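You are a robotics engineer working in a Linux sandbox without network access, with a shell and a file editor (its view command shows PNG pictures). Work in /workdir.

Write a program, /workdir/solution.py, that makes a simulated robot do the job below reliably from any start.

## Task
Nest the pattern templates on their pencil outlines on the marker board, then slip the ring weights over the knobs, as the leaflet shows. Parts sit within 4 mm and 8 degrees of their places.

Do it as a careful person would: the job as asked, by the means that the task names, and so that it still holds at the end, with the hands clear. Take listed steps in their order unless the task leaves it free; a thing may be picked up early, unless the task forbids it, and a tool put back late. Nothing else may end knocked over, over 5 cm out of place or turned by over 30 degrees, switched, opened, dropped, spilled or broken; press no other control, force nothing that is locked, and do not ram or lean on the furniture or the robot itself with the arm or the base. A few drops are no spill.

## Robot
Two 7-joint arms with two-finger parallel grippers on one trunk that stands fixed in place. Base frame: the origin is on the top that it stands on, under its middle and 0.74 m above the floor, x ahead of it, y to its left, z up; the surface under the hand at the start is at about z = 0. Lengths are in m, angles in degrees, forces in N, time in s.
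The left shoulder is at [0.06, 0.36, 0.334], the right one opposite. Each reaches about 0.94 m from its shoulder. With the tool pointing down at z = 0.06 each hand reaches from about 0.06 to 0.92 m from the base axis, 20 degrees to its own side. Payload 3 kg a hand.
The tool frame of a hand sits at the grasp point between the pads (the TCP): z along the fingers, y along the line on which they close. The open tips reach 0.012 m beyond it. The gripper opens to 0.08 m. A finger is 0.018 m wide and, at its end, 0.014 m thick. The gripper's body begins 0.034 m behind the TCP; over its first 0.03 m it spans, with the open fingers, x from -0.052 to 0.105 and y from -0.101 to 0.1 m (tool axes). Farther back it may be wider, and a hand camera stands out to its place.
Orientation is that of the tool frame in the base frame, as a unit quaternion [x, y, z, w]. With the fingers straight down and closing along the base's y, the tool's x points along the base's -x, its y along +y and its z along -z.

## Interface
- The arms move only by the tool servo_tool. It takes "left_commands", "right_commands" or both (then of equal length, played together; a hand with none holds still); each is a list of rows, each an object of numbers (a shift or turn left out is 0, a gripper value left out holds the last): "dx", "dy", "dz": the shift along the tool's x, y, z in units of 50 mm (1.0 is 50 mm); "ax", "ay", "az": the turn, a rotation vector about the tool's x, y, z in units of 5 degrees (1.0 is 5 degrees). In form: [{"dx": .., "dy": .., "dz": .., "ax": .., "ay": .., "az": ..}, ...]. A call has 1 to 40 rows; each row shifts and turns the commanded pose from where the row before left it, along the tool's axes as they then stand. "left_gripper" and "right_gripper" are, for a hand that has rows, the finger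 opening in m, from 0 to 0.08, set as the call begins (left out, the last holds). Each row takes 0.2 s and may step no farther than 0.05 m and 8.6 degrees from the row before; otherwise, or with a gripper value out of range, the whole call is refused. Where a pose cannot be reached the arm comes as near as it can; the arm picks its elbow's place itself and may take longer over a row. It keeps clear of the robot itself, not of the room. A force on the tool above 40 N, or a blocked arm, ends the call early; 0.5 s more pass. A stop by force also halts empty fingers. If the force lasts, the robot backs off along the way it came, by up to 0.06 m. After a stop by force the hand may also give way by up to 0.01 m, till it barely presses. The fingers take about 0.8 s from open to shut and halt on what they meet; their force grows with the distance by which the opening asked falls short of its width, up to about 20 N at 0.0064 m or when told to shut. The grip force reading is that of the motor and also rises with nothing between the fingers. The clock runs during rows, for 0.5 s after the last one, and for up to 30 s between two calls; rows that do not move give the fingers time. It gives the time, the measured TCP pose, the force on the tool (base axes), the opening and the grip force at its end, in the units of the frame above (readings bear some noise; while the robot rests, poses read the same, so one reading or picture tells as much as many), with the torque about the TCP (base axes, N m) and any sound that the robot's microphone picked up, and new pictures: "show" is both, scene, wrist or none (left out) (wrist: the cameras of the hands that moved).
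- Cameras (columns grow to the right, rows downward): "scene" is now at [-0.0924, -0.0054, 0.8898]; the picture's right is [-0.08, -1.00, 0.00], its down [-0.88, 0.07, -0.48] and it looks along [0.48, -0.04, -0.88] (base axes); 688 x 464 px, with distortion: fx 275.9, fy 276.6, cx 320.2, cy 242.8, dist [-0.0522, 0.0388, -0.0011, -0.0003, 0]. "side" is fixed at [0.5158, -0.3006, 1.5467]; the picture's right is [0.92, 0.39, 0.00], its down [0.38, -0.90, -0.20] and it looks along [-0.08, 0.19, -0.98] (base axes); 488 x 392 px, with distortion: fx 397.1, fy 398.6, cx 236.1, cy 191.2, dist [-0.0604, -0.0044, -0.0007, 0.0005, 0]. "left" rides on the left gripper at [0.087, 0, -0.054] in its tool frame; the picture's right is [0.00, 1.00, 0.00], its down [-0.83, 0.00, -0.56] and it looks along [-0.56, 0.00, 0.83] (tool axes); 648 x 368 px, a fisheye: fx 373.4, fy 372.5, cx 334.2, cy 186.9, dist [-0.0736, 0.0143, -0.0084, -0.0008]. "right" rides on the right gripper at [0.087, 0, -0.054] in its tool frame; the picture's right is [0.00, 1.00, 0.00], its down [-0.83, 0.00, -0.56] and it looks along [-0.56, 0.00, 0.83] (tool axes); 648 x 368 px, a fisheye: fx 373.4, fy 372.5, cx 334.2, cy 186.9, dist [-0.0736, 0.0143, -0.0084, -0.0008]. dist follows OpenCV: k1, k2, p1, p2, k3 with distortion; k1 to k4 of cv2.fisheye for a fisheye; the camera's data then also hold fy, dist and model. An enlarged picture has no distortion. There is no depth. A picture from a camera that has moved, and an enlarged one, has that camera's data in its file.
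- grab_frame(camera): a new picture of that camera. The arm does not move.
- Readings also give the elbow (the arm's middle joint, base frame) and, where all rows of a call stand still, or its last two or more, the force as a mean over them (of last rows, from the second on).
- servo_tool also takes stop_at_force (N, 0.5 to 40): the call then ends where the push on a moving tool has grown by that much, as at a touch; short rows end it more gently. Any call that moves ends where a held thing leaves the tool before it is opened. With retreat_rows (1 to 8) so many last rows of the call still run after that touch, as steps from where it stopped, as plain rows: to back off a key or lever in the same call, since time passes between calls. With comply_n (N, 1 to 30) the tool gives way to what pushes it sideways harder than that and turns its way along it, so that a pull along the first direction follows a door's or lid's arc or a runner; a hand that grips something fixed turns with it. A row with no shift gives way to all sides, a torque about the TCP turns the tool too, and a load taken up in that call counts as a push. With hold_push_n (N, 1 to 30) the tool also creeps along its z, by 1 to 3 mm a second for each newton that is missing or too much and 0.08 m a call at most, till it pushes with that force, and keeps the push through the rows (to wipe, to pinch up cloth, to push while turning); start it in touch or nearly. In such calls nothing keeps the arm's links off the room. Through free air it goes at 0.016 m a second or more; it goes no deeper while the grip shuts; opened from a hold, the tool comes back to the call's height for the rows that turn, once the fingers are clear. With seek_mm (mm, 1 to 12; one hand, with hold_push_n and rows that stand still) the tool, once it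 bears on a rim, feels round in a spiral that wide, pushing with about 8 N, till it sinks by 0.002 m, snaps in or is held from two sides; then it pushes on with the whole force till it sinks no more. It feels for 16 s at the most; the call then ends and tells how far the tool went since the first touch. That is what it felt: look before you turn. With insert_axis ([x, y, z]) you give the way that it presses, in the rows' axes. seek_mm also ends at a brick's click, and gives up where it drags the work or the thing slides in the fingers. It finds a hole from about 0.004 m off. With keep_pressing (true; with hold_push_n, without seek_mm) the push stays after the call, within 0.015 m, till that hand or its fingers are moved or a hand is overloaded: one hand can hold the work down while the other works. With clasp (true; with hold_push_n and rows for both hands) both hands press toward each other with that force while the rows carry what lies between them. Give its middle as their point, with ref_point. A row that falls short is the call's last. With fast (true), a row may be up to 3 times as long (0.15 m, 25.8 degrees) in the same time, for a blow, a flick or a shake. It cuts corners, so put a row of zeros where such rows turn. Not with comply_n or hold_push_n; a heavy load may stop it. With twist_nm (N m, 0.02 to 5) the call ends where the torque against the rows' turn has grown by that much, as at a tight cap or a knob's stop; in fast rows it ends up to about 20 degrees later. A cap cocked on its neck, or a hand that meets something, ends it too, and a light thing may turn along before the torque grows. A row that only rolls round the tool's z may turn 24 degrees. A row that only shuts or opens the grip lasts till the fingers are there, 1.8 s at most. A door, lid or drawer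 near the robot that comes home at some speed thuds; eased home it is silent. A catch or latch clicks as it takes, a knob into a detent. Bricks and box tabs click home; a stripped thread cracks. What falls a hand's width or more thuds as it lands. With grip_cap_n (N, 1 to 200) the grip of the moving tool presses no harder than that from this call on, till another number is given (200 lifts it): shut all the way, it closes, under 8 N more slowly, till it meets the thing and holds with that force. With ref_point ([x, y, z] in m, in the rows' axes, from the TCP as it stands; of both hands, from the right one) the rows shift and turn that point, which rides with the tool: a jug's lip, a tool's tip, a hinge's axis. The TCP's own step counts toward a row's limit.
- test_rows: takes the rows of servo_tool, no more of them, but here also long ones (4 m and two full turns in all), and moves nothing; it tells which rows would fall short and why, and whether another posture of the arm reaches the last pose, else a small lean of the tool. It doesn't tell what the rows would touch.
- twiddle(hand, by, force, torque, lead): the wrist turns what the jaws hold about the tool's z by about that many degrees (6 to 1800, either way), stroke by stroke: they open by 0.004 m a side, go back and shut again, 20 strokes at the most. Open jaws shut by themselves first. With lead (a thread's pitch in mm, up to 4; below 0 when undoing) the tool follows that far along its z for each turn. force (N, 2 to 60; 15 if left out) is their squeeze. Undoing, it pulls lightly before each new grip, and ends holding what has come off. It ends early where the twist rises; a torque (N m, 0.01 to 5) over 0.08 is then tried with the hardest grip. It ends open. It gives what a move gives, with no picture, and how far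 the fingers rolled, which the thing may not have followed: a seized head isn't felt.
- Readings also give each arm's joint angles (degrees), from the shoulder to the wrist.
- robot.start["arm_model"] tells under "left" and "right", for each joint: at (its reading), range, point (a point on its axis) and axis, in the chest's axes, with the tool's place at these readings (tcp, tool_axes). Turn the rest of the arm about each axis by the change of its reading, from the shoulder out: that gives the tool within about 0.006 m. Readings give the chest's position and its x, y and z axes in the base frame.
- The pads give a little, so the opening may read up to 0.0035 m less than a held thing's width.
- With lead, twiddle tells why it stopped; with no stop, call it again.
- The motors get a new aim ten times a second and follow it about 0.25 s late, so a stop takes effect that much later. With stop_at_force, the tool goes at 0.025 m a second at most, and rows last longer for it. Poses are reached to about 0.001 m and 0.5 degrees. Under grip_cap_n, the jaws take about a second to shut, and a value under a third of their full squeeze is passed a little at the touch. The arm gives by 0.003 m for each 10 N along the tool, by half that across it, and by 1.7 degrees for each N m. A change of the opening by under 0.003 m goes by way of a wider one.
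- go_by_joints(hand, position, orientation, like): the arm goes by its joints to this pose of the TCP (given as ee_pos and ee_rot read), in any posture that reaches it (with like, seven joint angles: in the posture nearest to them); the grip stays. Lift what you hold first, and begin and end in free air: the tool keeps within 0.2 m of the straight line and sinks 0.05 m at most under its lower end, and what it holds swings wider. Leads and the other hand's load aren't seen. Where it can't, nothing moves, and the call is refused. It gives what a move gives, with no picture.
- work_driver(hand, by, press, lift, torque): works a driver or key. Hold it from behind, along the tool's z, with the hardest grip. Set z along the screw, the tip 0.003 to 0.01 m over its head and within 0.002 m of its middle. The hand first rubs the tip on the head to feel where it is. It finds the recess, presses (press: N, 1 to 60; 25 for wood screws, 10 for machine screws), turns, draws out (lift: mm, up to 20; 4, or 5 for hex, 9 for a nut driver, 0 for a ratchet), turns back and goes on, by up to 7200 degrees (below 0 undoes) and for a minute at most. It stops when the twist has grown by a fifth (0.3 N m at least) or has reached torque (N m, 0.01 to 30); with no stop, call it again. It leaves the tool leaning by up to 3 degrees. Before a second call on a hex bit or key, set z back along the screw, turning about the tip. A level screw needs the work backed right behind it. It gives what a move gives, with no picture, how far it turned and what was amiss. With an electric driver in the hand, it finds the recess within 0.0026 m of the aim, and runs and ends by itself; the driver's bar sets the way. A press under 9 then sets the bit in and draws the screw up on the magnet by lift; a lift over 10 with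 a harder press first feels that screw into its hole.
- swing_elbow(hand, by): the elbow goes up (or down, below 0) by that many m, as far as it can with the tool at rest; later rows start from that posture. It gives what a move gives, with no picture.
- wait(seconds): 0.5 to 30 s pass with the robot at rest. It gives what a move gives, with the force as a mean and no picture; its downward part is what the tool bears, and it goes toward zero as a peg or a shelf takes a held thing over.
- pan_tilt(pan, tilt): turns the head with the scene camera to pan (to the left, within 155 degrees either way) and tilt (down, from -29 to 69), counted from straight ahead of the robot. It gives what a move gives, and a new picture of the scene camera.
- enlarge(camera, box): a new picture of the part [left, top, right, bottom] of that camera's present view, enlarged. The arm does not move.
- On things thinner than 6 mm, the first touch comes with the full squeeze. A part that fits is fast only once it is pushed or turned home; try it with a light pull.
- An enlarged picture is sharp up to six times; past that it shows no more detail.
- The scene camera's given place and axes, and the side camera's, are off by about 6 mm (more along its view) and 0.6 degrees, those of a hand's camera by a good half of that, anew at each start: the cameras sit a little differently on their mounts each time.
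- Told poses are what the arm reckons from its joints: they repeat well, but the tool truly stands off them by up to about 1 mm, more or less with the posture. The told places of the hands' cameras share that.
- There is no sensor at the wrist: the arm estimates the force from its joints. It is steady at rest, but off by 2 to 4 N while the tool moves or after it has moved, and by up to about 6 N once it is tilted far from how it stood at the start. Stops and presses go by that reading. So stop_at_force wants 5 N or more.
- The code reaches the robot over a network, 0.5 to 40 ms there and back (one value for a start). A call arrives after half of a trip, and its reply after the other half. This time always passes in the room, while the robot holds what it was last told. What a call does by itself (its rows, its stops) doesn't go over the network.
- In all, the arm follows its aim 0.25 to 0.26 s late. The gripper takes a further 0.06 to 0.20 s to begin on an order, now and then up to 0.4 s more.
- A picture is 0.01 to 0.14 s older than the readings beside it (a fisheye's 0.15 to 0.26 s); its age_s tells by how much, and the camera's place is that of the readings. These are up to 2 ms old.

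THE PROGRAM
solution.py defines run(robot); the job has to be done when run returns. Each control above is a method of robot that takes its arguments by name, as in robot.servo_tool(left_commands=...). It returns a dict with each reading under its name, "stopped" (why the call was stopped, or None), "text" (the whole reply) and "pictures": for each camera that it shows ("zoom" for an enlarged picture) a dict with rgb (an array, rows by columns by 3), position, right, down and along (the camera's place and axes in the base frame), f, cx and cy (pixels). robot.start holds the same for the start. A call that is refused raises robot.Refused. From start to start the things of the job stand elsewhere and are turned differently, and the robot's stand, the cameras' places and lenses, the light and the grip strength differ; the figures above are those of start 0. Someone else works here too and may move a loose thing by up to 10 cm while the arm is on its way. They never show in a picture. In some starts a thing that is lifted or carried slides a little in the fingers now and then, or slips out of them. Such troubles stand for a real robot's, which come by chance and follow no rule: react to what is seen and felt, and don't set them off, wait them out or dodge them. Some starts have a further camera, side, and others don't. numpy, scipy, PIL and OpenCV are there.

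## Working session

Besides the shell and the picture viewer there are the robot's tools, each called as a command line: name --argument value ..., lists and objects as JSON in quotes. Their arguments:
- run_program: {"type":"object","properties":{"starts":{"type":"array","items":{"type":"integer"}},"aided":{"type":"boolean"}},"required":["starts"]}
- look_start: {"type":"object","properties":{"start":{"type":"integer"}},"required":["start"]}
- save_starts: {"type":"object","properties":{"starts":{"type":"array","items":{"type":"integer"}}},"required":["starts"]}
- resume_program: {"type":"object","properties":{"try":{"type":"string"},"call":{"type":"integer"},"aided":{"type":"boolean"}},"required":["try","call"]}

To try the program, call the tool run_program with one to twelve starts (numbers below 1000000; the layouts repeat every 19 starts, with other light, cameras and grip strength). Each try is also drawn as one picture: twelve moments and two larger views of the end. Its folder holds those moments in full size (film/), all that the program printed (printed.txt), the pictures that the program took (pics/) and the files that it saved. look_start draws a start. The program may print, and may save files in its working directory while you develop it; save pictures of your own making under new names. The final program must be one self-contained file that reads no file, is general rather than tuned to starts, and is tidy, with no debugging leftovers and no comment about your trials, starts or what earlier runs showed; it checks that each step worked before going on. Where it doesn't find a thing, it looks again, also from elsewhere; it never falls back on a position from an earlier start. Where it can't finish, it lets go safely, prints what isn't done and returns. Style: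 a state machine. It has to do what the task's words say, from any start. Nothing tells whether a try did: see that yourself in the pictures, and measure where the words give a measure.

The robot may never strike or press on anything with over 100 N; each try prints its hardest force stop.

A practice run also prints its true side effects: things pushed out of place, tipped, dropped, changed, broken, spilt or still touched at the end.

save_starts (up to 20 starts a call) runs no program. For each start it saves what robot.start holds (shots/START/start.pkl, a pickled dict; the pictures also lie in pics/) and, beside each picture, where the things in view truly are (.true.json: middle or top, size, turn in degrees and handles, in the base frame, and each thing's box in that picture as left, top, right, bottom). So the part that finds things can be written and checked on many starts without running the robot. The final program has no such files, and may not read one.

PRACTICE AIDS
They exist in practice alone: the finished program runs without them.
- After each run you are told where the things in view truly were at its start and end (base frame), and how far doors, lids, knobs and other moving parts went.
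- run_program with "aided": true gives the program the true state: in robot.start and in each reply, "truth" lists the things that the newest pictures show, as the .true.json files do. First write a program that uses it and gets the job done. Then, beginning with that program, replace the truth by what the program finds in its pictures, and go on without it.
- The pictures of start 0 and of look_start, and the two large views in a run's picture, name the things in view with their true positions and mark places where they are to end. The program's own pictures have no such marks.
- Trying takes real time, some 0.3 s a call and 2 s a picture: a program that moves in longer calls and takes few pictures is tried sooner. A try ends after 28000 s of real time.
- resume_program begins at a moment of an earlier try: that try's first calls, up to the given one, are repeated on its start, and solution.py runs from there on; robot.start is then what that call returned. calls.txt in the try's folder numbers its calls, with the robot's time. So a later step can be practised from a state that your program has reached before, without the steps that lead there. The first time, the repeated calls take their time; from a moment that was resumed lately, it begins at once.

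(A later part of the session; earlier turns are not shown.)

```bash
cd /workdir && ls && cat build.sh && cat src/x_topple.py && wc -l src/*.py
```

```text
build.sh
core.py
ctx.sh
dev.py
ed.py
grid.py
keep
lf.sh
lg.sh
lq.sh
mont.py
pics
runs
shots
solution.py
src
start0
t1.py
t10.py
t11.py
t12.py
t2.py
t3.py
t4.py
t5.py
t6.py
t7.py
t8.py
t9.py
tall.py
tblob.py
tboard.py
tcmd.py
tdrop.py
thard.py
tmeas.py
tmeas2.py
tp.sh
tplan.py
tref.py
tres.py
tring.py
truth.py
tseek.py
tsl2.py
tslide.py
ttop.py
ttop2.py
tw.py
tway.py
tway2.py
vc.py
vl.py
vz.py
#!/bin/bash
cd /workdir
files="src/a_model.py src/b_vision.py src/c_motion.py src/d_job.py"
python3 - $files <<'P' > core.py
import sys
print("\n\n".join(open(f).read() for f in sys.argv[1:]),end="")
P
if [ "$1" = dev ]; then (cat core.py; echo; echo; cat src/z_dev.py $2) > solution.py; else cp core.py solution.py; fi
python3 -c "import solution" && wc -l solution.py
# ---- practice only: lay chosen templates on their side
import zlib as _z
_X = dict(done=set(), kinds=(VENT, DIAMOND), rng=None, upto=5)
def _due(job):
    sl = job.open_slots()[:1]
    return sl and sl[0].kind in _X['kinds'] and id(sl[0]) not in _X['done']
_g0 = grips
def grips(part):
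    t, c = _g0(part)
    if _X.get('steep') and not part.toppled: c = 3 * np.abs(LEANS / DEG - 53)[:, None] / 10 + 10 * BY_TIPS[:, None] + 0 * c - 3
    return t, c
_ch0 = Job.choose
def _choose(s):
    if len(s.board.slots) - len(s.open_slots()) >= _X['upto']: return State.WITHDRAW
    _X['steep'] = _due(s); return _ch0(s)
Job.choose = _choose
_c0 = Job.carry
def _carry(s):
    if not (_due(s) and s.plan.part.kind is s.open_slots()[0].kind): return _c0(s)
    slot = s.open_slots()[0]; _X['done'].add(id(slot)); arm, part = s.plan.arm, s.plan.part
    rng = _X['rng'] = _X['rng'] or np.random.default_rng(_z.crc32(s.robot.start['pictures']['left']['rgb'].tobytes()))
    s.furnish(without=part); grip = np.linalg.inv(s.held); goal = (s.board.pose @ slot.pose)[:2, 3]
    for _ in range(30):
        u = rng.uniform(0.15, 0.9); xy = part.pose[:2, 3] * (1 - u) + goal * u + rng.normal(0, 0.02, 2)
        lean = np.arcsin(grip[2, 0]) - 97 * DEG
        tools = hand_down(YAWS, lean + 0 * YAWS); tools[:, :2, 3] = xy
        for z in np.arange(0.03, 0.07, 0.005):
            tools[:, 2, 3] = z
            costs, post = arm.best_postures(s.room, tools, 0.03, 0.07)
            costs[s.room.gap(carried(tools, arm.load), 0.003).min(1) < 0.003] = np.inf
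            if costs.min() < 6: break
        else: continue
        k = np.argmin(costs + 4 * rng.random(len(costs)))
        s.travel(arm, post[k]); arm.ease((tools[k], 0.005)); arm.set_fingers(0.03); arm.servo((raised(arm.tool, 0.07), 0.008))
        s.loose.remove(part); s.hold(None)
        raise Trouble(f'PRACTICE laid {part.kind.name} down at {xy}')
    return _c0(s)
Job.carry = _carry
   236 src/a_model.py
   603 src/b_vision.py
   422 src/c_motion.py
   737 src/d_job.py
    45 src/exp_common.py
    58 src/kin0.py
    38 src/x_topple.py
   113 src/z_dev.py
  2252 total
```

```bash
cd /workdir && cat src/d_job.py
```

```text
# ------------------------------------------------------------------------------- the state machine

LEANS = np.array([-24, -12, 0, 12, 22, 32, 40, 47, 53, -20, 0, 20, 40, 57]) * DEG
BY_TIPS = np.arange(len(LEANS)) > 8  # The last grips are by the very tips, for parts by a rim or a column.
YAWS = np.arange(0, 360, 10) * DEG
FINGER_ROOM = 10 * MM
SMALL_PART = 0.03  # The fingers hide too much of a part under this radius to measure it afresh.
SURE = 0.85  # With less of its edges seen, a long part may be measured end for end or shifted along itself.
MOST_SETBACKS_IN_A_ROW, MOST_MOVES_ASIDE_IN_A_ROW, MOST_STEPS = 10, 18, 600


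def grips(part):
    """The tool's poses in a part's frame, by lean and yaw, the fingertips just clear of what is below; their costs."""
    if part.toppled:
        return side_grips(part)
    lean, yaw = np.meshgrid(LEANS, YAWS, indexing="ij")
    poses = hand_down(yaw, lean)
    tips = 3.5 * MM if part.kind is RING else part.kind.thickness + 5 * MM
    poses[..., 2, 3] = tips + 0.010 * np.cos(lean) + 0.009 * np.abs(np.sin(lean))
    poses[BY_TIPS] = poses[BY_TIPS] @ flat_pose(0, 0, -4.5 * MM)
    return poses, ((lean - 10 * DEG) / (22 * DEG)) ** 2 + 3 * BY_TIPS[:, None]


def side_grips(part):
    """The tool's poses in a toppled template's frame that take the knob as it lies, clear of the plate; their costs."""
    grids = np.meshgrid(np.arange(-16, 60, 8) * DEG, (1, -1), millimetres(18, 22), millimetres(0, 3, 5.5, 8))
    lean, side, along, above = (grid.reshape(-1, 1) for grid in grids)
    poses = hand_down(np.arctan2(*part.uphill()[::-1]) + np.pi * (side > 0), side * (tilt_of(part.pose) - lean))
    poses[..., :3, 3] = along[..., None] * (0, 0, 1) + above[..., None] * part.pose[2, :3]
    hand = carried(poses, hand_spheres(part.kind.grip_width + FINGER_ROOM))
    over_edge = apply(part.pose, hand[..., :3])[..., 2] - part.plate(0)[:, 2].max()
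    gaps = (np.maximum(hand[..., 2] - part.kind.thickness, over_edge) - hand[..., 3]).min(-1)
    return poses, np.where(gaps > GRIP_GAP, (above / (4 * MM)) ** 2 + ramp(gaps, 5 * MM, GRIP_GAP), np.inf)


def hooks():
    """The tool's poses in a ring's frame that put the lowest edge of one open finger into the bore."""
    lean, yaw, side = np.meshgrid(np.unique(LEANS)[-5:], YAWS[::2], (1, -1))
    edge = np.stack(np.broadcast_arrays(-0.009, side * ((RING.grip_width + FINGER_ROOM) / 2 + 0.007), 0.010), -1)
    poses = hand_down(yaw, lean)
    poses[..., :3, 3] = (0, 0, RING.thickness - 3.5 * MM) - apply(poses, edge[..., None, :])[..., 0, :]
    return poses


def viewpoints(target, distance, yaws, leans):
    """Tool poses from which the camera looks at a point."""
    tools = hand_down(*(grid.ravel() for grid in np.meshgrid(yaws, leans)))
    tools[:, :3, 3] = target - (tools @ CAMERA_ON_TOOL @ (0, 0, distance, 1))[:, :3]
    return tools


def lift_from(pose):
    return max(CARRY_Z - pose[2, 3], 0.04) + 0.02 * (1 - pose[2, 2])


@dataclass
class Plan:
    """One move of a part: into a slot or, with no slot, to a spare place; a ring may be drawn there by its bore."""
    cost: float
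    arm: Arm
    part: Part
    grip: np.ndarray
    posture: np.ndarray
    goal: np.ndarray
    slot: Slot = None
    by_bore: bool = False


def cheapest(plans):
    return min(plans, key=lambda plan: plan.cost, default=None)


class State(Enum):
    RAISE_HANDS = auto()
    SURVEY = auto()
    CALIBRATE = auto()
    FIND_PARTS = auto()
    FIND_TOPPLED = auto()
    EXAMINE = auto()
    SEARCH = auto()
    CHOOSE = auto()
    APPROACH = auto()
    DRAG = auto()
    GRASP = auto()
    CARRY = auto()
    SET_ASIDE = auto()
    SET_DOWN = auto()
    RELEASE = auto()
    INSPECT = auto()
    RECOVER = auto()
    LET_GO = auto()
    WITHDRAW = auto()
    DONE = auto()


class Job:
    """Each state has a method of the same name, which returns the next state or raises Trouble."""

    def __init__(self, robot):
        self.robot = robot
        self.arms = left, right = Arm(robot, "left"), Arm(robot, "right")
        left.other, right.other = right, left
        self.board, self.room = Board(), None
        self.loose, self.unexplained = [], []
        self.plan, self.held, self.gripped_width = None, None, None
        self.parked = set()
        self.inspected = True
        self.setbacks = self.moves_aside = self.replans = 0
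        self.random = np.random.default_rng(0)

    def run(self):
        state, steps = State.RAISE_HANDS, 0
        while state is not State.DONE:
            steps += 1
            if steps == MOST_STEPS:
                state = State.LET_GO
            try:
                state = getattr(self, state.name.lower())()
            except (Trouble, self.robot.Refused, ValueError, cv2.error) as trouble:
                print(f"{state.name}: {trouble}")
                self.setbacks += 1
                onward = State.RECOVER if self.setbacks <= MOST_SETBACKS_IN_A_ROW else State.LET_GO
                state = {State.LET_GO: State.WITHDRAW, State.WITHDRAW: State.DONE}.get(state, onward)
        missing = [f"{slot.kind.name} (step {slot.step})" for slot in self.open_slots()]
        print("Not done: " + ", ".join(missing) if missing else
              "All parts are in place." if self.inspected else "Not done: the last check of the board")

    # ---- states: getting to know the table

    def raise_hands(self):
        for arm in self.arms:
            if arm.tool[2, 3] < 0.4:
                arm.servo((raised(arm.tool, 0.42 - arm.tool[2, 3]), 0.04))
        for arm in sorted(self.arms, key=lambda a: -abs(a.tool[1, 3])):
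            tool = self.lookouts([arm.shoulder[1] * 0.83])[0]
            toward = (arm.shoulder - tool[:3, 3]) @ tool[:3, :3]
            arm.go(arm.solve(tool, -arm.mirror * np.arctan2(toward[1], toward[0]), False))
            arm.parking = arm.posture
        self.parked = set(self.arms)
        return State.SURVEY

    def survey(self):
        for arm in sorted(self.arms, key=lambda a: a.tool[2, 3]):
            self.park(arm)
        views = [arm.look() for arm in self.arms]
        top = TopView(views, (0.35, 0), 0.9, 4 * MM)
        table, half_size = find_table(top)
        free = top.inside(apply(table, at_height(rectangle(*half_size), 0)))
        self.locate_board(top, free)
        free &= ~top.inside(self.board.outline())
        leaflet = find_leaflet(views, top, table, free)
        free &= ~top.inside(apply(leaflet, at_height(LEAFLET_FOOT, 0)))
        self.room = Room(table, half_size, leaflet, find_trays(views, top, free))
        self.furnish()
        return State.FIND_PARTS if all(arm.camera.calibrated for arm in self.arms) else State.CALIBRATE

    def calibrate(self):
        arm = next(arm for arm in self.arms if not arm.camera.calibrated)
        arm.camera.mount, arm.camera.stretch = np.eye(4), np.ones(2)
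        views, poses = [], []
        for turn, lean, distance in ((0, 30, 0.32), (-80, 10, 0.2), (80, 10, 0.2), (170, 10, 0.2)):
            self.view_board(arm, arm.mirror * turn * DEG, lean * DEG, distance)
            views.append(arm.look(self.board.outline(1.15)))
            pose, support = self.board.seek(views[-1], [self.board.pose])
            if support < 0.5:
                raise Trouble("the board's outlines are not clear")
            poses.append(pose)
        self.board.pose, error = self.board.calibrate(views, poses)
        if error > 0.6 * MM:
            raise Trouble(f"the views of the {arm.side} camera do not agree")
        arm.camera.calibrated = True
        return State.SURVEY if arm.other.camera.calibrated else State.CALIBRATE

    def find_parts(self):
        self.loose = [part for part in self.loose if not part.toppled]
        for arm in self.arms:
            self.scan(arm, own_side=True)
        self.weed_out()
        return State.FIND_TOPPLED if self.setbacks else State.CHOOSE

    def find_toppled(self):
        """Look from several sides at unexplained patches that have the colour of a missing template."""
        while self.unexplained:
            kinds, middle, *views = self.unexplained.pop(0)
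            kinds = [kind for kind in kinds if kind is not RING and self.surplus(kind, SURE) < 0]
            known = [part for part in self.parts() if part.certainty >= SURE]
            while kinds:
                part = max((seek_toppled(views, kind, middle, known) for kind in kinds), key=lambda fit: fit.certainty)
                middle, likely = part.pose[:3, 3], part.toppled and part.certainty > 0.55
                if likely and len(views) == 3:
                    self.loose = [other for other in self.loose if other in known
                                  or difference(other.pose, part.pose)[0] > part.kind.radius]
                    self.loose.append(replace(part, certainty=SURE))
                arm = likely and len(views) < 3 and self.view_point(middle, 0.22)
                if not arm:
                    break
                views.append(arm.look(part.surroundings(0.04)))
        return State.EXAMINE

    def examine(self):
        """Look from close by at the parts that were not made out well, and for a missing one in the next slot."""
        self.loose += [Part(slot.kind, self.board.pose @ slot.pose, 0.0)
                       for slot in self.open_slots()[:1] if self.surplus(slot.kind) < 0]
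        for part in [part for part in self.loose if part.certainty < SURE]:
            arm = self.view_point(part.pose[:3, 3], 0.25)
            if arm:
                self.look_again(arm, part)
        return State.CHOOSE

    def search(self):
        """Look over the table from other places until the part that is wanted next is found."""
        kind = self.open_slots()[0].kind
        for across, ahead in product((0, 0.6, -0.6), (0, 0.7, -0.6)):
            target = apply(self.room.table, at_height(self.room.half_size[None] * (ahead, across), 0))[0]
            arm = self.view_point(target, 0.35)
            if arm:
                self.scan(arm, own_side=False)
                self.weed_out()
                if any(part.kind is kind for part in self.loose):
                    return State.FIND_TOPPLED
        self.setbacks += MOST_SETBACKS_IN_A_ROW // 3
        raise Trouble(f"no {kind.name} is to be seen")

    # ---- states: moving one part

    def choose(self):
        """Plan the next move: straight into a slot, by way of a spare place, or to clear a part out of the way."""
        slots, on_board = self.open_slots(), [part for part in self.loose if part.overlaps(self.board.outline(0.95))]
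        toppled = [part for part in self.loose if part.toppled]
        if not self.inspected and not (slots and on_board + toppled):
            return State.INSPECT
        if not slots:
            return State.WITHDRAW
        slot = slots[0]
        goal = self.board.pose @ slot.pose
        strays = toppled or [part for part in self.loose if any(map(part.lies_on, self.loose))] or on_board
        parts = [part for part in strays or self.loose if part.kind is slot.kind and self.inspected and not toppled]
        if not parts and not strays:
            return State.SEARCH
        plans = self.plans(parts, [goal], slot)
        if not plans or cheapest(plans).cost > 4.5:
            for detour in filter(None, map(self.plan_aside, parts)):
                plans += [replace(detour, cost=detour.cost + onward.cost + 1)
                          for onward in self.plans([Part(slot.kind, detour.goal)], [goal], slot)]
        ends = [goal] + [part.pose for part in parts + toppled]
        in_the_way = sorted((part for part in self.loose if part not in parts + toppled),
                            key=lambda part: min(difference(part.pose, end)[0] for end in ends))
        self.plan = cheapest(plans) or next(filter(None, map(self.plan_aside, strays + in_the_way[:2])), None)
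        if self.plan is None or self.moves_aside > MOST_MOVES_ASIDE_IN_A_ROW:
            raise Trouble(f"no grip for the {slot.kind.name} is clear")
        return State.APPROACH

    def approach(self):
        arm, part = self.plan.arm, self.plan.part
        self.furnish()
        arm.set_fingers(part.kind.grip_width + FINGER_ROOM)
        self.travel(arm, self.plan.posture)
        planned_for = part.pose
        if not self.look_again(arm, part):
            raise Trouble(f"the {part.kind.name} is not where it was")
        distance, angle = difference(planned_for, part.pose)
        self.furnish(without=part)
        clear = np.isfinite(self.grip_costs(arm, part.kind, part.pose, self.plan.grip)[0])
        if distance > (6 * MM if clear else 1.5 * MM) or angle > 7 * DEG:
            self.replans += 1
            if self.replans % 4 == 0:
                raise Trouble(f"the views of the {part.kind.name} do not agree")
            return State.CHOOSE
        self.replans = 0
        self.moves_aside += self.plan.slot is None
        return State.DRAG if self.plan.by_bore else State.GRASP

    def drag(self):
        arm, part = self.plan.arm, self.plan.part
        start, end, lift = part.pose @ self.plan.grip, self.plan.goal @ self.plan.grip, lift_from(part.pose)
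        arm.ease((raised(start, lift - 0.01), 0.01), (raised(start, 0.008), 0.005), (start, 0.002))
        arm.servo((raised(end, arm.commanded[2, 3] - end[2, 3]), 0.003), stop_at_force=1.5 * TOUCH_FORCE)
        place = (part.pose + arm.tool - start)[:2, 3]
        part.pose = flat_pose(*place, self.room.floor(self.board.pose, place))
        arm.servo((raised(arm.tool, lift), 0.008))
        return State.CHOOSE

    def grasp(self):
        arm, part = self.plan.arm, self.plan.part
        aim, lift = part.pose @ self.plan.grip, lift_from(part.pose)
        off_knob = flat_pose(*0.05 * part.uphill()) if part.toppled else flat_pose(0, 0, 0.03)
        arm.ease((part.pose @ off_knob @ self.plan.grip, 0.01), (aim, 0.005))
        if difference(arm.tool, aim)[0] > 3 * MM:
            self.loose.remove(part)
            raise Trouble(f"the fingers do not get round the {part.kind.name}")
        arm.set_fingers(0)
        held = np.linalg.solve(arm.tool, part.pose)
        held[1, 3] = 0
        self.hold(held)
        self.gripped_width = arm.width
        self.check_grip()
        clear = arm.way_out(self.room, lift)
        arm.servo((clear, 0.004), (raised(clear, 0.01), 0.004), (raised(clear, lift - 2 * MM), 0.012))
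        self.check_grip()
        return State.CARRY

    def carry(self):
        plan, arm, kind = self.plan, self.plan.arm, self.plan.part.kind
        self.furnish(without=plan.part)
        arm.hoist()
        self.check_grip()
        places = np.array(self.spare_places(plan.part) if plan.goal is None else [plan.goal]).reshape(-1, 1, 4, 4)
        goals = (places @ make_pose(rot(2, YAWS[::len(YAWS) // kind.symmetry]))).reshape(-1, 4, 4)
        for grip in [np.linalg.inv(self.held)] + ([] if plan.slot else [plan.grip]):
            tools = goals @ grip
            costs, postures = arm.best_postures(self.room, tools, kind.grip_width + FINGER_ROOM, arm.droop(tools))
< truncated lines 312-482 >
... part afresh; tells whether it is still there, and strikes it off if not."""
        measure = self.measure_toppled if part.toppled else self.measure
        seen = measure(arm.look(part.surroundings(0.025)), part, 0.5 if part.toppled else 0.6)
        if seen and seen.certainty < SURE:
            view, others = arm.look(seen.surroundings(0.06)), self.parts(without=part)
            part.pose = (recognise(view, [part.kind], seen.pose[:2, 3], part.kind.radius / 2, others)[1] or seen).pose
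            seen = self.measure(view, part, seen.certainty + 0.08) or seen
        if seen:
            part.pose, part.certainty = seen.pose, seen.certainty
        else:
            self.loose.remove(part)
        return seen is not None

    def measure(self, view, part, least_support):
        """A loose part as it is seen near where it is thought to be, flat or propped up; None if it is not there."""
        kind = part.kind
        others = [other for other in self.parts(without=part) if difference(other.pose, part.pose)[0] < 0.2]
        floor = self.room.floor(self.board.pose, part.pose[:2, 3], others)
        start = flat_pose(*view.onto_level(part.pose[:3, 3], floor), yaw_of(part.pose))
        pose, support = best_of(track_part(view, Part(kind, start @ turn), LEVEL, COARSE, others)
                                for turn in (np.eye(4), HALF_TURN)[:1 + (kind.symmetry == 1)])
        if support < 0.8:
            shifted, shifted_support = seek_part(view, Part(kind, pose), SHIFTED, others)
            pose, support = best_of([(pose, support), (shifted, shifted_support - 0.05)])
        uneven = self.room.lies_across_edge(self.board.pose, Part(kind, pose), others)
        if support < (0.9 if uneven else 0.8):
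            propped, propped_support = seek_part(view, Part(kind, raised(pose, 3 * MM)), PROPPED, others)
            choices = [(pose, support - 0.2 * uneven), (propped, propped_support - (0.1 if uneven else 0.2))]
            if tilt_of(part.pose) > 2 * DEG:
                as_before, support_as_before = track_part(view, part, PROPPED, COARSE[1:], others)
                choices.append((as_before, support_as_before - (0 if uneven else 0.1)))
            pose, support = best_of(choices)
        seen = Part(kind, pose, support)
        return seen if support > least_support and face_share(view, seen, others) > 0.75 and not seen.toppled else None

    def measure_toppled(self, view, part, least_fit):
        silhouette = Silhouette(view, part.kind, part.pose[:3, 3], self.parts(without=part))
        seen = fit_silhouettes((*part.silhouettes, silhouette), part.kind, part.pose[None])
        return replace(seen, certainty=SURE) if seen.certainty > least_fit else None

    def sight_board(self, view, others=()):
        pose, support = self.board.track(view, self.board.pose, STEADY, COARSE[1:], others)
        if support < 0.8:
            pose, support = best_of([(pose, support), self.board.track(view, pose, STEADY, COARSE, others)])
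        if support < 0.4 or difference(pose, self.board.pose)[0] > 8 * MM:
            raise Trouble("the board is not where it was")
        self.board.pose = flat_pose(*view.onto_level(pose[:3, 3], 0), yaw_of(pose))
        return pose

    def view_load(self):
        """A view of the held part and its place; the part as it is seen there, and whether it has slid."""
        arm, kind = self.plan.arm, self.plan.part.kind
        self.check_grip()
        view = arm.look(np.vstack([Part(kind, arm.tool @ self.held).surroundings(0.015),
                                   Part(kind, self.plan.goal).surroundings(0.05)]))
        seen, support = track_part(view, Part(kind, view.tool @ self.held), GRIPPED, FINE)
        in_sight = support > (0.7 if kind.radius > SMALL_PART or arm.width < self.gripped_width - 0.25 * MM else 0.35)
        return view, Part(kind, seen), not in_sight or kind.misfit(seen, view.tool @ self.held) > 1.8 * MM

    def sight_place(self, view, load):
        return self.sight_board(view, [load]) @ self.board.target(self.plan.slot)

    def sight_load(self, doubtful):
        """Measure how the part sits in the fingers; gives the pose of its place."""
        view, part, slid = self.view_load()
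        if (slid or doubtful) and part.kind.radius > SMALL_PART:
            part.pose, support = seek_part(view, Part(part.kind, view.tool @ self.held), SLID)
            slid = support < 0.72
        if slid:
            raise Trouble(f"the {part.kind.name} has shifted in the fingers")
        self.hold(np.linalg.solve(view.tool, part.pose))
        return self.sight_place(view, part)

    def settle(self):
        """Tell whether the lowered part has gone in; a template is then edged onto its outline."""
        arm, kind = self.plan.arm, self.plan.part.kind
        self.check_grip()
        if (arm.tool @ self.held - self.plan.goal)[2, 3] > (10 if kind is RING else 2.2) * MM:
            return False
        if kind is RING:
            return True
        view, part, slid = self.view_load()
        if slid:
            return False
        goal = self.sight_place(view, part)
        for tolerance in np.linspace(0.6, 1.0, 8) * MM:
            if kind.misfit(arm.tool @ self.held, goal) < tolerance:
                break
            aim = arm.made_good(goal @ np.linalg.inv(self.held), 0.7)
            arm.servo((raised(aim, arm.commanded[2, 3] - aim[2, 3]), 0.002))
        return True

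    def check_seat(self, view, board, slot, tolerance):
        """Measure the part in a slot; the slot counts as open again unless it sits within the tolerance."""
        part, slot.seat = Part(slot.kind, board @ slot.seat), None
        others = self.board.parts(board)
        part.pose, support = best_of(track_part(view, part, LEVEL, reaches, others) for reaches in (FINE, FINE[-1:]))
        seat, place = np.linalg.solve(board, part.pose), self.board.target(slot) if slot.kind is RING else slot.pose
        if (support > (0.45 if slot.kind is RING else 0.75) and face_share(view, part, others) > 0.75
                and slot.kind.misfit(seat, place) < tolerance):
            slot.seat = seat
        return slot.seat is not None

    def check_seats(self, view, board, tolerance):
        """Gives the filled slots that are found open; a ring on such a slot's template has to be set again too."""
        out = [slot for slot in self.board.slots
               if slot.seat is not None and not self.check_seat(view, board, slot, tolerance)]
        for slot, below in product(self.board.slots, out):
            if slot.kind is RING and difference(slot.pose, below.pose)[0] < 0.01:
                slot.seat = None
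        return out

    # ---- planning and moving

    def open_slots(self):
        return [slot for slot in self.board.slots if slot.seat is None]

    def surplus(self, kind, least_certainty=0.0):
        """How many more loose parts of a kind are listed than the job has left."""
        return (sum(part.kind is kind and part.certainty >= least_certainty for part in self.loose)
                - sum(slot.kind is kind for slot in self.open_slots()))

    def parts(self, without=None):
        return [part for part in self.loose if part is not without] + self.board.parts(self.board.pose)

    def furnish(self, without=None):
        self.room.furnish(self.board.pose, self.parts(without))

    def hold(self, held):
        arm, kind, self.held = self.plan.arm, self.plan.part.kind, held
        arm.load = np.zeros((0, 4)) if held is None else carried(held, part_spheres(kind))
        arm.slack = 0.0 if held is None else kind.slack

    def check_grip(self):
        kind = self.plan.part.kind
        if not -4.5 * MM < self.plan.arm.width - kind.grip_width < 3 * MM:
            raise Trouble(f"the {kind.name} is not in the fingers")

    def grip_costs(self, arm, kind, pose, tools, slack=0.0):
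        """The costs and postures for tool poses that are given in the frame of a part."""
        costs, postures = arm.best_postures(self.room, (pose @ tools).reshape(-1, 4, 4),
                                            kind.grip_width + FINGER_ROOM, lift_from(pose) + slack)
        return costs.reshape(tools.shape[:-2]), postures.reshape(*tools.shape[:-2], 7)

    def plans(self, parts, goals, slot=None):
        """For each arm, part and goal, the best grip that is clear at both ends. Setbacks vary the choice."""
        plans = []
        for arm in self.arms if parts else ():
            kind, (tools, awkwardness) = parts[0].kind, grips(parts[0])
            self.furnish(without=min(parts, key=lambda part: difference(part.pose, self.board.pose)[0]))
            ends = [self.grip_costs(arm, kind, goal, tools, kind.slack) for goal in goals]
            for part in parts:
                self.furnish(without=part)
                costs, postures = self.grip_costs(arm, kind, part.pose, tools)
                costs = costs + awkwardness + max(self.setbacks - 1, 0) * self.random.random(costs.shape)
                for goal, (end_costs, end_postures) in zip(goals, ends):
                    total = costs + np.min([np.roll(end_costs, turn, 1)
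                                            + 0.3 * np.linalg.norm(np.roll(end_postures, turn, 1) - postures, axis=-1)
                                            for turn in range(0, len(YAWS), len(YAWS) // kind.symmetry)], 0)
                    best = np.unravel_index(np.argmin(total), total.shape)
                    if np.isfinite(total[best]):
                        plans.append(Plan(total[best], arm, part, tools[best], postures[best], goal, slot))
        return plans

    def plan_aside(self, part):
        plans = self.plans([part], self.spare_places(part)[:12])
        if not plans and part.kind is RING and tilt_of(part.pose) < 10 * DEG:
            plans = self.drags(part)
        return cheapest(plans)

    def drags(self, part):
        """Plans to draw a ring that the fingers cannot get round to a place close by where they can."""
        room, plans, (tools, awkwardness) = self.room, [], grips(part)
        self.furnish(without=part)
        for step, arm in product(np.vstack([circle(0.04, 12), circle(0.08, 12)]), self.arms):
            way = np.array([flat_pose(*share * step) @ part.pose for share in np.linspace(0.2, 1, 9)])
            if (room.gap(carried(raised(way, MM), part_spheres(RING)), 0).min() > -3 * MM
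                    and distance_outside(room.table_outline(), way[-1:, :2, 3])[0] < -0.04):
                onward = self.grip_costs(arm, RING, way[-1], tools)[0] + awkwardness
                if np.isfinite(onward).sum() > 8:
                    costs, postures = self.grip_costs(arm, RING, part.pose, hooks())
                    total = costs + self.grip_costs(arm, RING, way[-1], hooks())[0] + np.sort(onward, None)[8]
                    best = np.unravel_index(np.argmin(total), total.shape)
                    if np.isfinite(total[best]):
                        plans.append(Plan(total[best], arm, part, hooks()[best], postures[best], way[-1], by_bore=True))
        return plans

    def spare_places(self, part):
        """Poses to set a part down in where it lies clear of everything, the handiest first."""
        room, places = self.room, []
        self.furnish(without=part)
        points = apply(room.table, at_height(self.random.uniform(-1, 1, (1500, 2)) * (room.half_size - 0.11), 0))[:, :2]
        points = points[distance_outside(self.board.outline()[:, :2], points) > 0.02]
        floors = [min(room.floor(self.board.pose, point), TRAY_FLOOR_Z) for point in points]
        poses = make_pose(rot(2, self.random.choice(YAWS, len(points))), np.c_[points, floors])
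        gaps = room.gap(carried(raised(poses, MM), part_spheres(part.kind)), 0).min(1)
        reach = np.min([np.linalg.norm(points - arm.shoulder[:2], axis=1) for arm in self.arms], 0)
        costs = (ramp(reach, 0.38, 0.2) + ramp(gaps, 0.05, 0) * 0.3 + ramp(room.fixtures_gap(poses[:, :3, 3]), 0.15, 0)
                 + np.linalg.norm(points - part.pose[:2, 3], axis=1))
        return [poses[i] @ part.slant() for i in np.argsort(costs) if gaps[i] > 0.012 and reach[i] > 0.25][:60]

    def travel(self, arm, posture):
        self.park(arm.other)
        self.parked.discard(arm)
        try:
            for waypoint in arm.path(self.room, posture, self.random):
                arm.go(waypoint)
        except (Trouble, self.robot.Refused):
            arm.unreached = [posture] + arm.unreached[:3]
            raise

    def visit(self, arm, tools, penalties):
        """Go to the best of these tool poses, if one is free."""
        self.park(arm.other)
        costs, postures = arm.best_postures(self.room, tools, WIDE_OPEN)
        if np.isfinite(costs).any():
            self.travel(arm, postures[np.argmin(costs + penalties)])
        return np.isfinite(costs).any()

    def view_point(self, target, distance):
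        """Aim the nearer camera at a point from a new side; gives its arm, or None if no view is free."""
        arm = min(self.arms, key=lambda a: abs(a.shoulder[1] - target[1]))
        tools = viewpoints(target, distance, YAWS[::3], np.array([0, 15, 30]) * DEG)
        novelty = np.linalg.norm((tools - arm.tool) @ CAMERA_ON_TOOL[:, 2], axis=1)
        return arm if self.visit(arm, tools, 2 * self.random.random(len(tools)) + 3 * ramp(novelty, 0.6, 0)) else None

    def view_board(self, arm, turn, lean, distance):
        """Aim a camera at the board, about so far turned from facing its own shoulder, and so leaning."""
        middle = self.board.pose[:3, 3]
        yaw = np.arctan2(*(arm.shoulder - middle)[1::-1]) + turn
        changes = np.array([0, -10, 10, -20, 20]) * DEG
        penalties = 4 * np.add.outer(np.abs(changes), np.abs(changes)).ravel()
        if not self.visit(arm, viewpoints(middle, distance, yaw + 2 * changes, lean + changes), penalties):
            raise Trouble("no view of the board is free")

    def lookouts(self, sideways):
        shift = 0.01 * min(self.setbacks, 3) * self.random.uniform(-1, 1)
        return np.vstack([viewpoints((0.44 + shift, y, 0), 0.535, [np.pi], [21 * DEG]) for y in sideways])

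    def park(self, arm):
        """Take an arm up to its own side of the board, where its camera overlooks that half of the table."""
        if arm not in self.parked:
            spreads = np.arange(0.38, 0.2, -0.02)
            tools = self.lookouts(self.room.table[1, 3] + np.sign(arm.shoulder[1]) * spreads)
            costs, postures = arm.best_postures(self.room, tools, WIDE_OPEN)
            if not np.isfinite(costs).any():
                raise Trouble(f"the {arm.side} arm has no room to withdraw")
            for waypoint in arm.path(self.room, postures[np.argmin(costs - 10 * spreads)], self.random):
                arm.go(waypoint)
            arm.set_fingers(WIDE_OPEN)
            arm.parking = arm.posture
            self.parked.add(arm)


def run(robot):
    Job(robot).run()
```

```bash
cd /workdir && sed -n 305,485p src/d_job.py
```

```text
        arm.hoist()
        self.check_grip()
        places = np.array(self.spare_places(plan.part) if plan.goal is None else [plan.goal]).reshape(-1, 1, 4, 4)
        goals = (places @ make_pose(rot(2, YAWS[::len(YAWS) // kind.symmetry]))).reshape(-1, 4, 4)
        for grip in [np.linalg.inv(self.held)] + ([] if plan.slot else [plan.grip]):
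            tools = goals @ grip
            costs, postures = arm.best_postures(self.room, tools, kind.grip_width + FINGER_ROOM, arm.droop(tools))
            if np.isfinite(costs).any():
                break
        else:
            raise Trouble(f"the {kind.name} cannot be set down as it is held")
        best = np.argmin(costs + 0.3 * np.linalg.norm(postures - arm.posture, axis=1))
        plan.goal = goals[best]
        if plan.slot:
            plan.slot.pose = np.linalg.solve(self.board.pose, plan.goal)
        self.travel(arm, postures[best])
        self.check_grip()
        return State.SET_DOWN if plan.slot else State.SET_ASIDE

    def set_aside(self):
        arm = self.plan.arm
        down = raised(arm.tool, (self.plan.goal - arm.tool @ self.held)[2, 3])
        arm.ease((raised(down, 0.01), 0.005), (raised(down, -MM), 0.002))
        return State.RELEASE

    def set_down(self):
        """Bring the part over its place by sight and lower it; it is lifted again if it does not go in."""
        arm, kind = self.plan.arm, self.plan.part.kind
        rim = FLAP.height - FLAP.thickness if kind is RING else FLAP.thickness
        for attempt in range(3):
            aim = self.sight_load(doubtful=attempt > 0) @ np.linalg.inv(self.held)
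            top = raised(aim, arm.tool[2, 3] - aim[2, 3])
            if difference(top, arm.tool)[1] > 8 * DEG:
                return State.CARRY
            arm.servo((top, 0.004), (raised(aim, rim + 6 * MM), 0.005), stop_at_force=TOUCH_FORCE)
            aim = arm.made_good(aim)
            arm.ease((raised(aim, rim + 2 * MM), 0.002), (raised(aim, 0.4 * MM), 0.002))
            if self.settle():
                return State.RELEASE
            arm.servo((raised(arm.tool, top[2, 3] - arm.tool[2, 3]), 0.006))
        raise Trouble(f"the {kind.name} does not go into its place")

    def release(self):
        arm, part, slot = self.plan.arm, self.plan.part, self.plan.slot
        part.pose = self.plan.goal @ np.linalg.inv(part.slant())
        arm.set_fingers(part.kind.grip_width + FINGER_ROOM)
        self.hold(None)
        arm.servo((raised(arm.tool, lift_from(part.pose)), 0.012))
        if slot:
            view = arm.look(part.surroundings(0.06))
            slot.seat = slot.pose
            self.loose.remove(part)
            self.inspected &= any((other.kind is RING) == (slot.kind is RING) for other in self.open_slots())
            if not self.check_seat(view, self.sight_board(view), slot, 2.2 * MM):
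                raise Trouble(f"the {part.kind.name} does not sit in its place")
            self.setbacks = self.moves_aside = 0
        return State.CHOOSE

    def inspect(self):
        arm = self.plan.arm if self.plan else self.arms[0]
        self.furnish()
        self.view_board(arm, 0, 30 * DEG, 0.32)
        arm.set_fingers(WIDE_OPEN)
        view = arm.look(self.board.outline(1.1))
        board = self.sight_board(view)
        room_needed = any(slot.kind is not RING for slot in self.open_slots())
        tolerance = (3 if not room_needed else 2.2 if self.setbacks < 3 else 1.5) * MM
        out = self.check_seats(view, board, tolerance)
        if out:
            raise Trouble(f"the {out[0].kind.name} is out of its place")
        self.inspected = True
        return State.CHOOSE

    # ---- states: setbacks and the end

    def recover(self):
        if self.room is None:
            return State.RAISE_HANDS
        self.inspected = len(self.open_slots()) == len(self.board.slots)
        for arm in self.arms:
            arm.rest(1.0)
            holding = len(arm.load) and arm.width > self.plan.part.kind.grip_width / 2
            if len(arm.load) and not holding:
                arm.set_fingers(self.plan.part.kind.grip_width + FINGER_ROOM)
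                self.loose.remove(self.plan.part)
                self.hold(None)
            if arm.tool[2, 3] < CARRY_Z + 0.015:
                arm.ease((raised(arm.tool, CARRY_Z + 0.025 - arm.tool[2, 3]), 0.008))
        if self.held is None:
            return State.SURVEY
        self.plan.slot = self.plan.goal = None
        return State.CARRY

    def let_go(self):
        for arm in self.arms:
            if len(arm.load):
                arm.ease((raised(arm.tool, -(arm.tool @ self.held)[2, 3]), 0.003))
                arm.set_fingers(self.plan.part.kind.grip_width + FINGER_ROOM)
                self.hold(None)
            if arm.tool[2, 3] < CARRY_Z:
                arm.servo((raised(arm.tool, CARRY_Z), 0.012))
        return State.WITHDRAW

    def withdraw(self):
        if self.room:
            self.furnish()
            for arm in sorted(self.arms, key=lambda a: a.tool[2, 3]):
                self.park(arm)
        return State.DONE

    # ---- looking

    def locate_board(self, top, on_table):
        """Make sure that the board is where it was, or else find it and which way round it lies."""
        board = self.board
        for known in (True, False)[board.pose is None:]:
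            guess = board.pose if known else find_board(top, on_table, begun=self.plan is not None)
            arm = min(self.arms, key=lambda a: np.linalg.norm(a.tool[:3, 3] - guess[:3, 3]))
            view = arm.look(apply(guess, at_height(1.2 * BOARD_OUTSIDE, 0)))
            pose, support = board.seek(view, [guess] if known else [guess, guess @ HALF_TURN])
            if support < 0.6 and self.plan:
                frame, frame_support = board.track_frame(view, guess)
                if frame_support > 0.7:
                    pose, support = frame, frame_support
                    self.check_seats(view, pose, 2.2 * MM)
            if support > 0.4:
                pose = flat_pose(*view.onto_level(pose[:3, 3], 0), yaw_of(pose))
                board.pose = guess if known and difference(pose, guess)[0] < 6 * MM and self.setbacks < 2 else pose
                return
        raise Trouble("the board's outlines are not clear")

    def scan(self, arm, own_side):
        """Bring the list of loose parts up to date with what an arm's camera shows."""
        view, room = arm.look(), self.room
        top = TopView([view], room.table[:2, 3], room.half_size.max(), 2.5 * MM, flat_pose(0, 0, 8 * MM),
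                      [room.leaflet_corners()])
        area = top.inside(room.table_outline()) & (room.fixtures_gap(at_height(top.points, 0)) > 0)
        if own_side:
            area &= (top.points[..., 1] - (arm.tool[1, 3] + arm.other.tool[1, 3]) / 2) * arm.shoulder[1] > -0.01
        for colour, size in (("blue", 0.03), ("tan", 0.045), ("orange", 0.02), ("black", 0.04)):
            kinds, like = [kind for kind in KINDS if kind.colour == colour], top.colour(colour) > 0.5
            for part in [part for part in self.loose if part.kind in kinds]:
                shown = like[top.inside(part.plate()) & top.seen & area]
                if len(shown) > 50 and shown.mean() < 0.5:
                    self.loose.remove(part)
            unknown, disc = like & area, top.disc(size)
            for _ in range(12):
                for part in self.parts():
                    if part.kind in kinds:
                        unknown &= ~top.inside(part.surroundings(4 * MM))
                share = cv2.filter2D(unknown.astype(np.float32), -1, disc / disc.sum())
                if share.max() < 0.5:
                    break
                peak = np.argmax(cv2.GaussianBlur(share, (0, 0), 3) * (share >= 0.5))
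                point = top.points.reshape(-1, 2)[peak]
                unknown &= ~top.inside(point + circle(0.025))
                self.identify(arm, kinds, point)

    def identify(self, arm, kinds, point):
        reach = 0.8 * max(kind.radius for kind in kinds)
        view = arm.look(at_height(point + circle(2 * reach + 0.02), 0))
        score, part = recognise(view, kinds, point, reach, self.parts())
        seen = self.measure(view, part, max(1.35 - score, 0.45)) if score > 0.4 else None
        if self.setbacks and not (seen and seen.certainty >= SURE):
            self.unexplained.append((kinds, view.onto_level(np.r_[point, 8 * MM], 0.02), view))
        if seen and all(difference(seen.pose, other.pose)[0] > 0.012
                        for other in self.parts() if other.kind is seen.kind):
            in_view = view.sample(apply(seen.pose, part_spheres(seen.kind)[:, :3])[None])[1].mean()
            self.loose.append(replace(seen, certainty=min(seen.certainty, 0.3 + in_view)))

    def weed_out(self):
        """Where too many parts of a kind are listed, the uncertain ones are mistakes."""
        for part in sorted(self.loose, key=lambda p: p.certainty):
            if part.certainty < 0.8 and self.surplus(part.kind) > 0:
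                self.loose.remove(part)

    def look_again(self, arm, part):
        """Measure a listed part afresh; tells whether it is still there, and strikes it off if not."""
        measure = self.measure_toppled if part.toppled else self.measure
        seen = measure(arm.look(part.surroundings(0.025)), part, 0.5 if part.toppled else 0.6)
        if seen and seen.certainty < SURE:
```

```bash
cd /workdir && sed -i 's/millimetres(18, 22), millimetres(0, 3, 5.5, 8)/millimetres(21, 25), millimetres(0, 3, 5.5, 8)/' src/d_job.py && grep -n "KNOB\|grip_width" src/a_model.py | head -20 && ./build.sh dev src/x_topple.py
```

```text
131:    grip_width: float = 14 * MM
154:VENT = Kind("vent gusset", "orange", millimetres((9, 26), (-18, 0), (9, -26)), grip_width=10 * MM, slack=8 * MM)
207:        rim = circle(self.kind.grip_width / 2, 16)
2157 solution.py
```

```bash
cd /workdir && sed -n 1,30p src/a_model.py && sed -n 118,236p src/a_model.py
```

```text
"""Nest the pattern templates on the marker board, then slip the ring weights over the knobs.

The hand cameras are calibrated on the board's pencil outlines. Each part is then found, measured
where it lies, in the fingers and in its place, and moved along paths that are checked against a
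model of the room. Lengths are in metres and angles in radians; poses are 4 x 4 matrices.
"""
from dataclasses import dataclass, replace
from enum import Enum, auto
from itertools import product

import cv2
import numpy as np
from scipy.ndimage import gaussian_filter1d
from scipy.sparse.csgraph import dijkstra
from scipy.spatial.distance import cdist
from scipy.spatial.transform import Rotation

MM, DEG = 0.001, np.pi / 180


class Trouble(Exception):
    """A step did not work."""


# ---------------------------------------------------------------------------------------- geometry

def rot(axis, angle):
    """Rotation matrices about the x (0), y (1) or z (2) axis."""
    angle = np.asarray(angle, float)
    matrix = np.zeros(angle.shape + (3, 3))
    """The distance of each point from an outline, negative inside it."""
    contour = (outline / MM).astype(np.float32)
    return -MM * np.array([cv2.pointPolygonTest(contour, (p[0] / MM, p[1] / MM), True) for p in points])


# --------------------------------------------------------------------------- the parts and the job

@dataclass(frozen=True, eq=False)
class Kind:
    """A kind of part. Its frame is on its underside, on the axis of the knob or bore."""
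    name: str
    colour: str
    outline: np.ndarray
    grip_width: float = 14 * MM
    thickness: float = 4 * MM
    height: float = 30 * MM
    symmetry: int = 1
    slack: float = 20 * MM  # How much lower it may hang once it slides or tips in the fingers.

    @property
    def radius(self):
        return np.linalg.norm(self.outline, axis=1).max()

    def misfit(self, a, b):
        """How far apart the corners of the part lie in two poses, seen from above."""
        corners = at_height(self.outline, 0)
        return np.linalg.norm((apply(a, corners) - apply(b, corners))[:, :2], axis=1).max()


def millimetres(*points):
    return np.array(points, float) * MM


FLAP = Kind("pocket flap", "tan", millimetres(
    (67.5, 29.5), (-67.5, 29.5), (-67.5, -1.3), (-38, -29.5), (38, -29.5), (67.5, -1.3)))
PLACKET = Kind("placket", "tan", millimetres((-85, 20), (-85, -20), (68, -20), (85, 0), (68, 20)))
VENT = Kind("vent gusset", "orange", millimetres((9, 26), (-18, 0), (9, -26)), grip_width=10 * MM, slack=8 * MM)
DIAMOND = Kind("diamond gusset", "orange", circle(27 * MM, 4), symmetry=4, slack=8 * MM)
CUFF = Kind("cuff", "blue", millimetres((90, 30), (-90, 30), (-90, -18), (-78, -30), (78, -30), (90, -18)))
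TAB = Kind("sleeve tab", "blue", millimetres((57, 20), (-59, 20), (-42, 0), (-59, -20), (57, -20)))
ZIP = Kind("zip guard", "blue", millimetres(*(circle(1)[:13] * (45, 38) - (0, 8)), (-45, -30), (45, -30)))
RING = Kind("ring weight", "black", circle(20.6 * MM, 80), 42 * MM, 14 * MM, 14 * MM, symmetry=36, slack=0.0)
KINDS = (FLAP, PLACKET, VENT, DIAMOND, CUFF, TAB, ZIP, RING)

BOARD_OUTSIDE, BOARD_INSIDE = rectangle(0.1502, 0.1262), rectangle(0.1383, 0.1143)
PAPER_Z, FRAME_Z = 8.8 * MM, 13 * MM
TRAY_OUTSIDE, TRAY_FLOOR_Z, TRAY_RIM_Z, TRAY_RIM_WIDTH = rectangle(0.135, 0.160), 6 * MM, 12 * MM, 8 * MM
LEAFLET_FOOT, LEAFLET_HEIGHT, LEAFLET_SLOPE = rectangle(0.1, 0.21) + (0.1, 0), 0.265, 60 * DEG

# The leaflet's steps: kind, x and y of the knob in mm and turn in degrees, the board's ruler at -y.
LEAFLET_STEPS = (
    ((FLAP, -68.5, -82.5, 180), (FLAP, 68.5, -82.5, 180)),
    ((VENT, -127, -52, 180), (VENT, 127, -52, 0), (DIAMOND, 0, -52, 0)),
    ((FLAP, -68.5, -21.5, 0), (FLAP, 68.5, -21.5, 0)),
    ((ZIP, 91, 40, 0), (CUFF, -46, 40, 0)),
    ((TAB, 79, 92, 0), (PLACKET, -51, 92, 0)),
    ((RING, -68.5, -82.5, 0), (RING, 68.5, -82.5, 0), (RING, -68.5, -21.5, 0), (RING, 68.5, -21.5, 0),
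     (RING, -46, 40, 0)),
)


@dataclass(eq=False)
class Part:
    kind: Kind
    pose: np.ndarray
    certainty: float = 1.0
    silhouettes: tuple = ()

    @property
    def toppled(self):
        return tilt_of(self.pose) > 55 * DEG

    def uphill(self):
        """The direction within its plate in which it rises, in its own frame."""
        return unit(self.pose[2, :2])

    def slant(self):
        """How it is set down: flat or, if it has toppled, tipped so little over its lowest edge that it falls flat."""
        x, y = -self.uphill()
        reach = (self.kind.outline @ (x, y)).max()
        edge = flat_pose(reach * x, reach * y, 0, np.arctan2(y, x))
        angle = min(np.arctan2(reach, self.kind.height / 2), 45 * DEG) if self.toppled else 0.0
        return edge @ make_pose(rot(1, angle)) @ np.linalg.inv(edge)

    def plate(self, z=None):
        return apply(self.pose, at_height(self.kind.outline, self.kind.thickness if z is None else z))

    def handle(self):
        """Points round the top and the foot of what the fingers hold: the knob, or the whole ring."""
        rim = circle(self.kind.grip_width / 2, 16)
        foot = 0 if self.kind is RING else self.kind.thickness
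        return apply(self.pose, np.vstack([at_height(rim, self.kind.height), at_height(rim, foot)]))

    def surroundings(self, margin):
        return apply(self.pose, at_height(self.kind.outline + margin * unit(self.kind.outline), 0))

    def overlaps(self, outline):
        own, other = self.plate()[:, :2], outline[:, :2]
        return any(distance_outside(a, border_points(b, 5 * MM)[0]).min() < -3 * MM
                   for a, b in ((own, other), (other, own)))

    def lies_on(self, other):
        return self.pose[2, 3] > other.pose[2, 3] + MM and self.overlaps(other.plate())


@dataclass(eq=False)
class Slot:
    """A place on the board and, once it is filled, the measured pose of its part; both in the board's frame."""
    kind: Kind
    pose: np.ndarray
    step: int
    seat: np.ndarray = None


def leaflet_slots():
    return [Slot(kind, flat_pose(x * MM, y * MM, PAPER_Z + FLAP.thickness * (kind is RING), turn * DEG), step)
            for step, entries in enumerate(LEAFLET_STEPS, 2) for kind, x, y, turn in entries]
```

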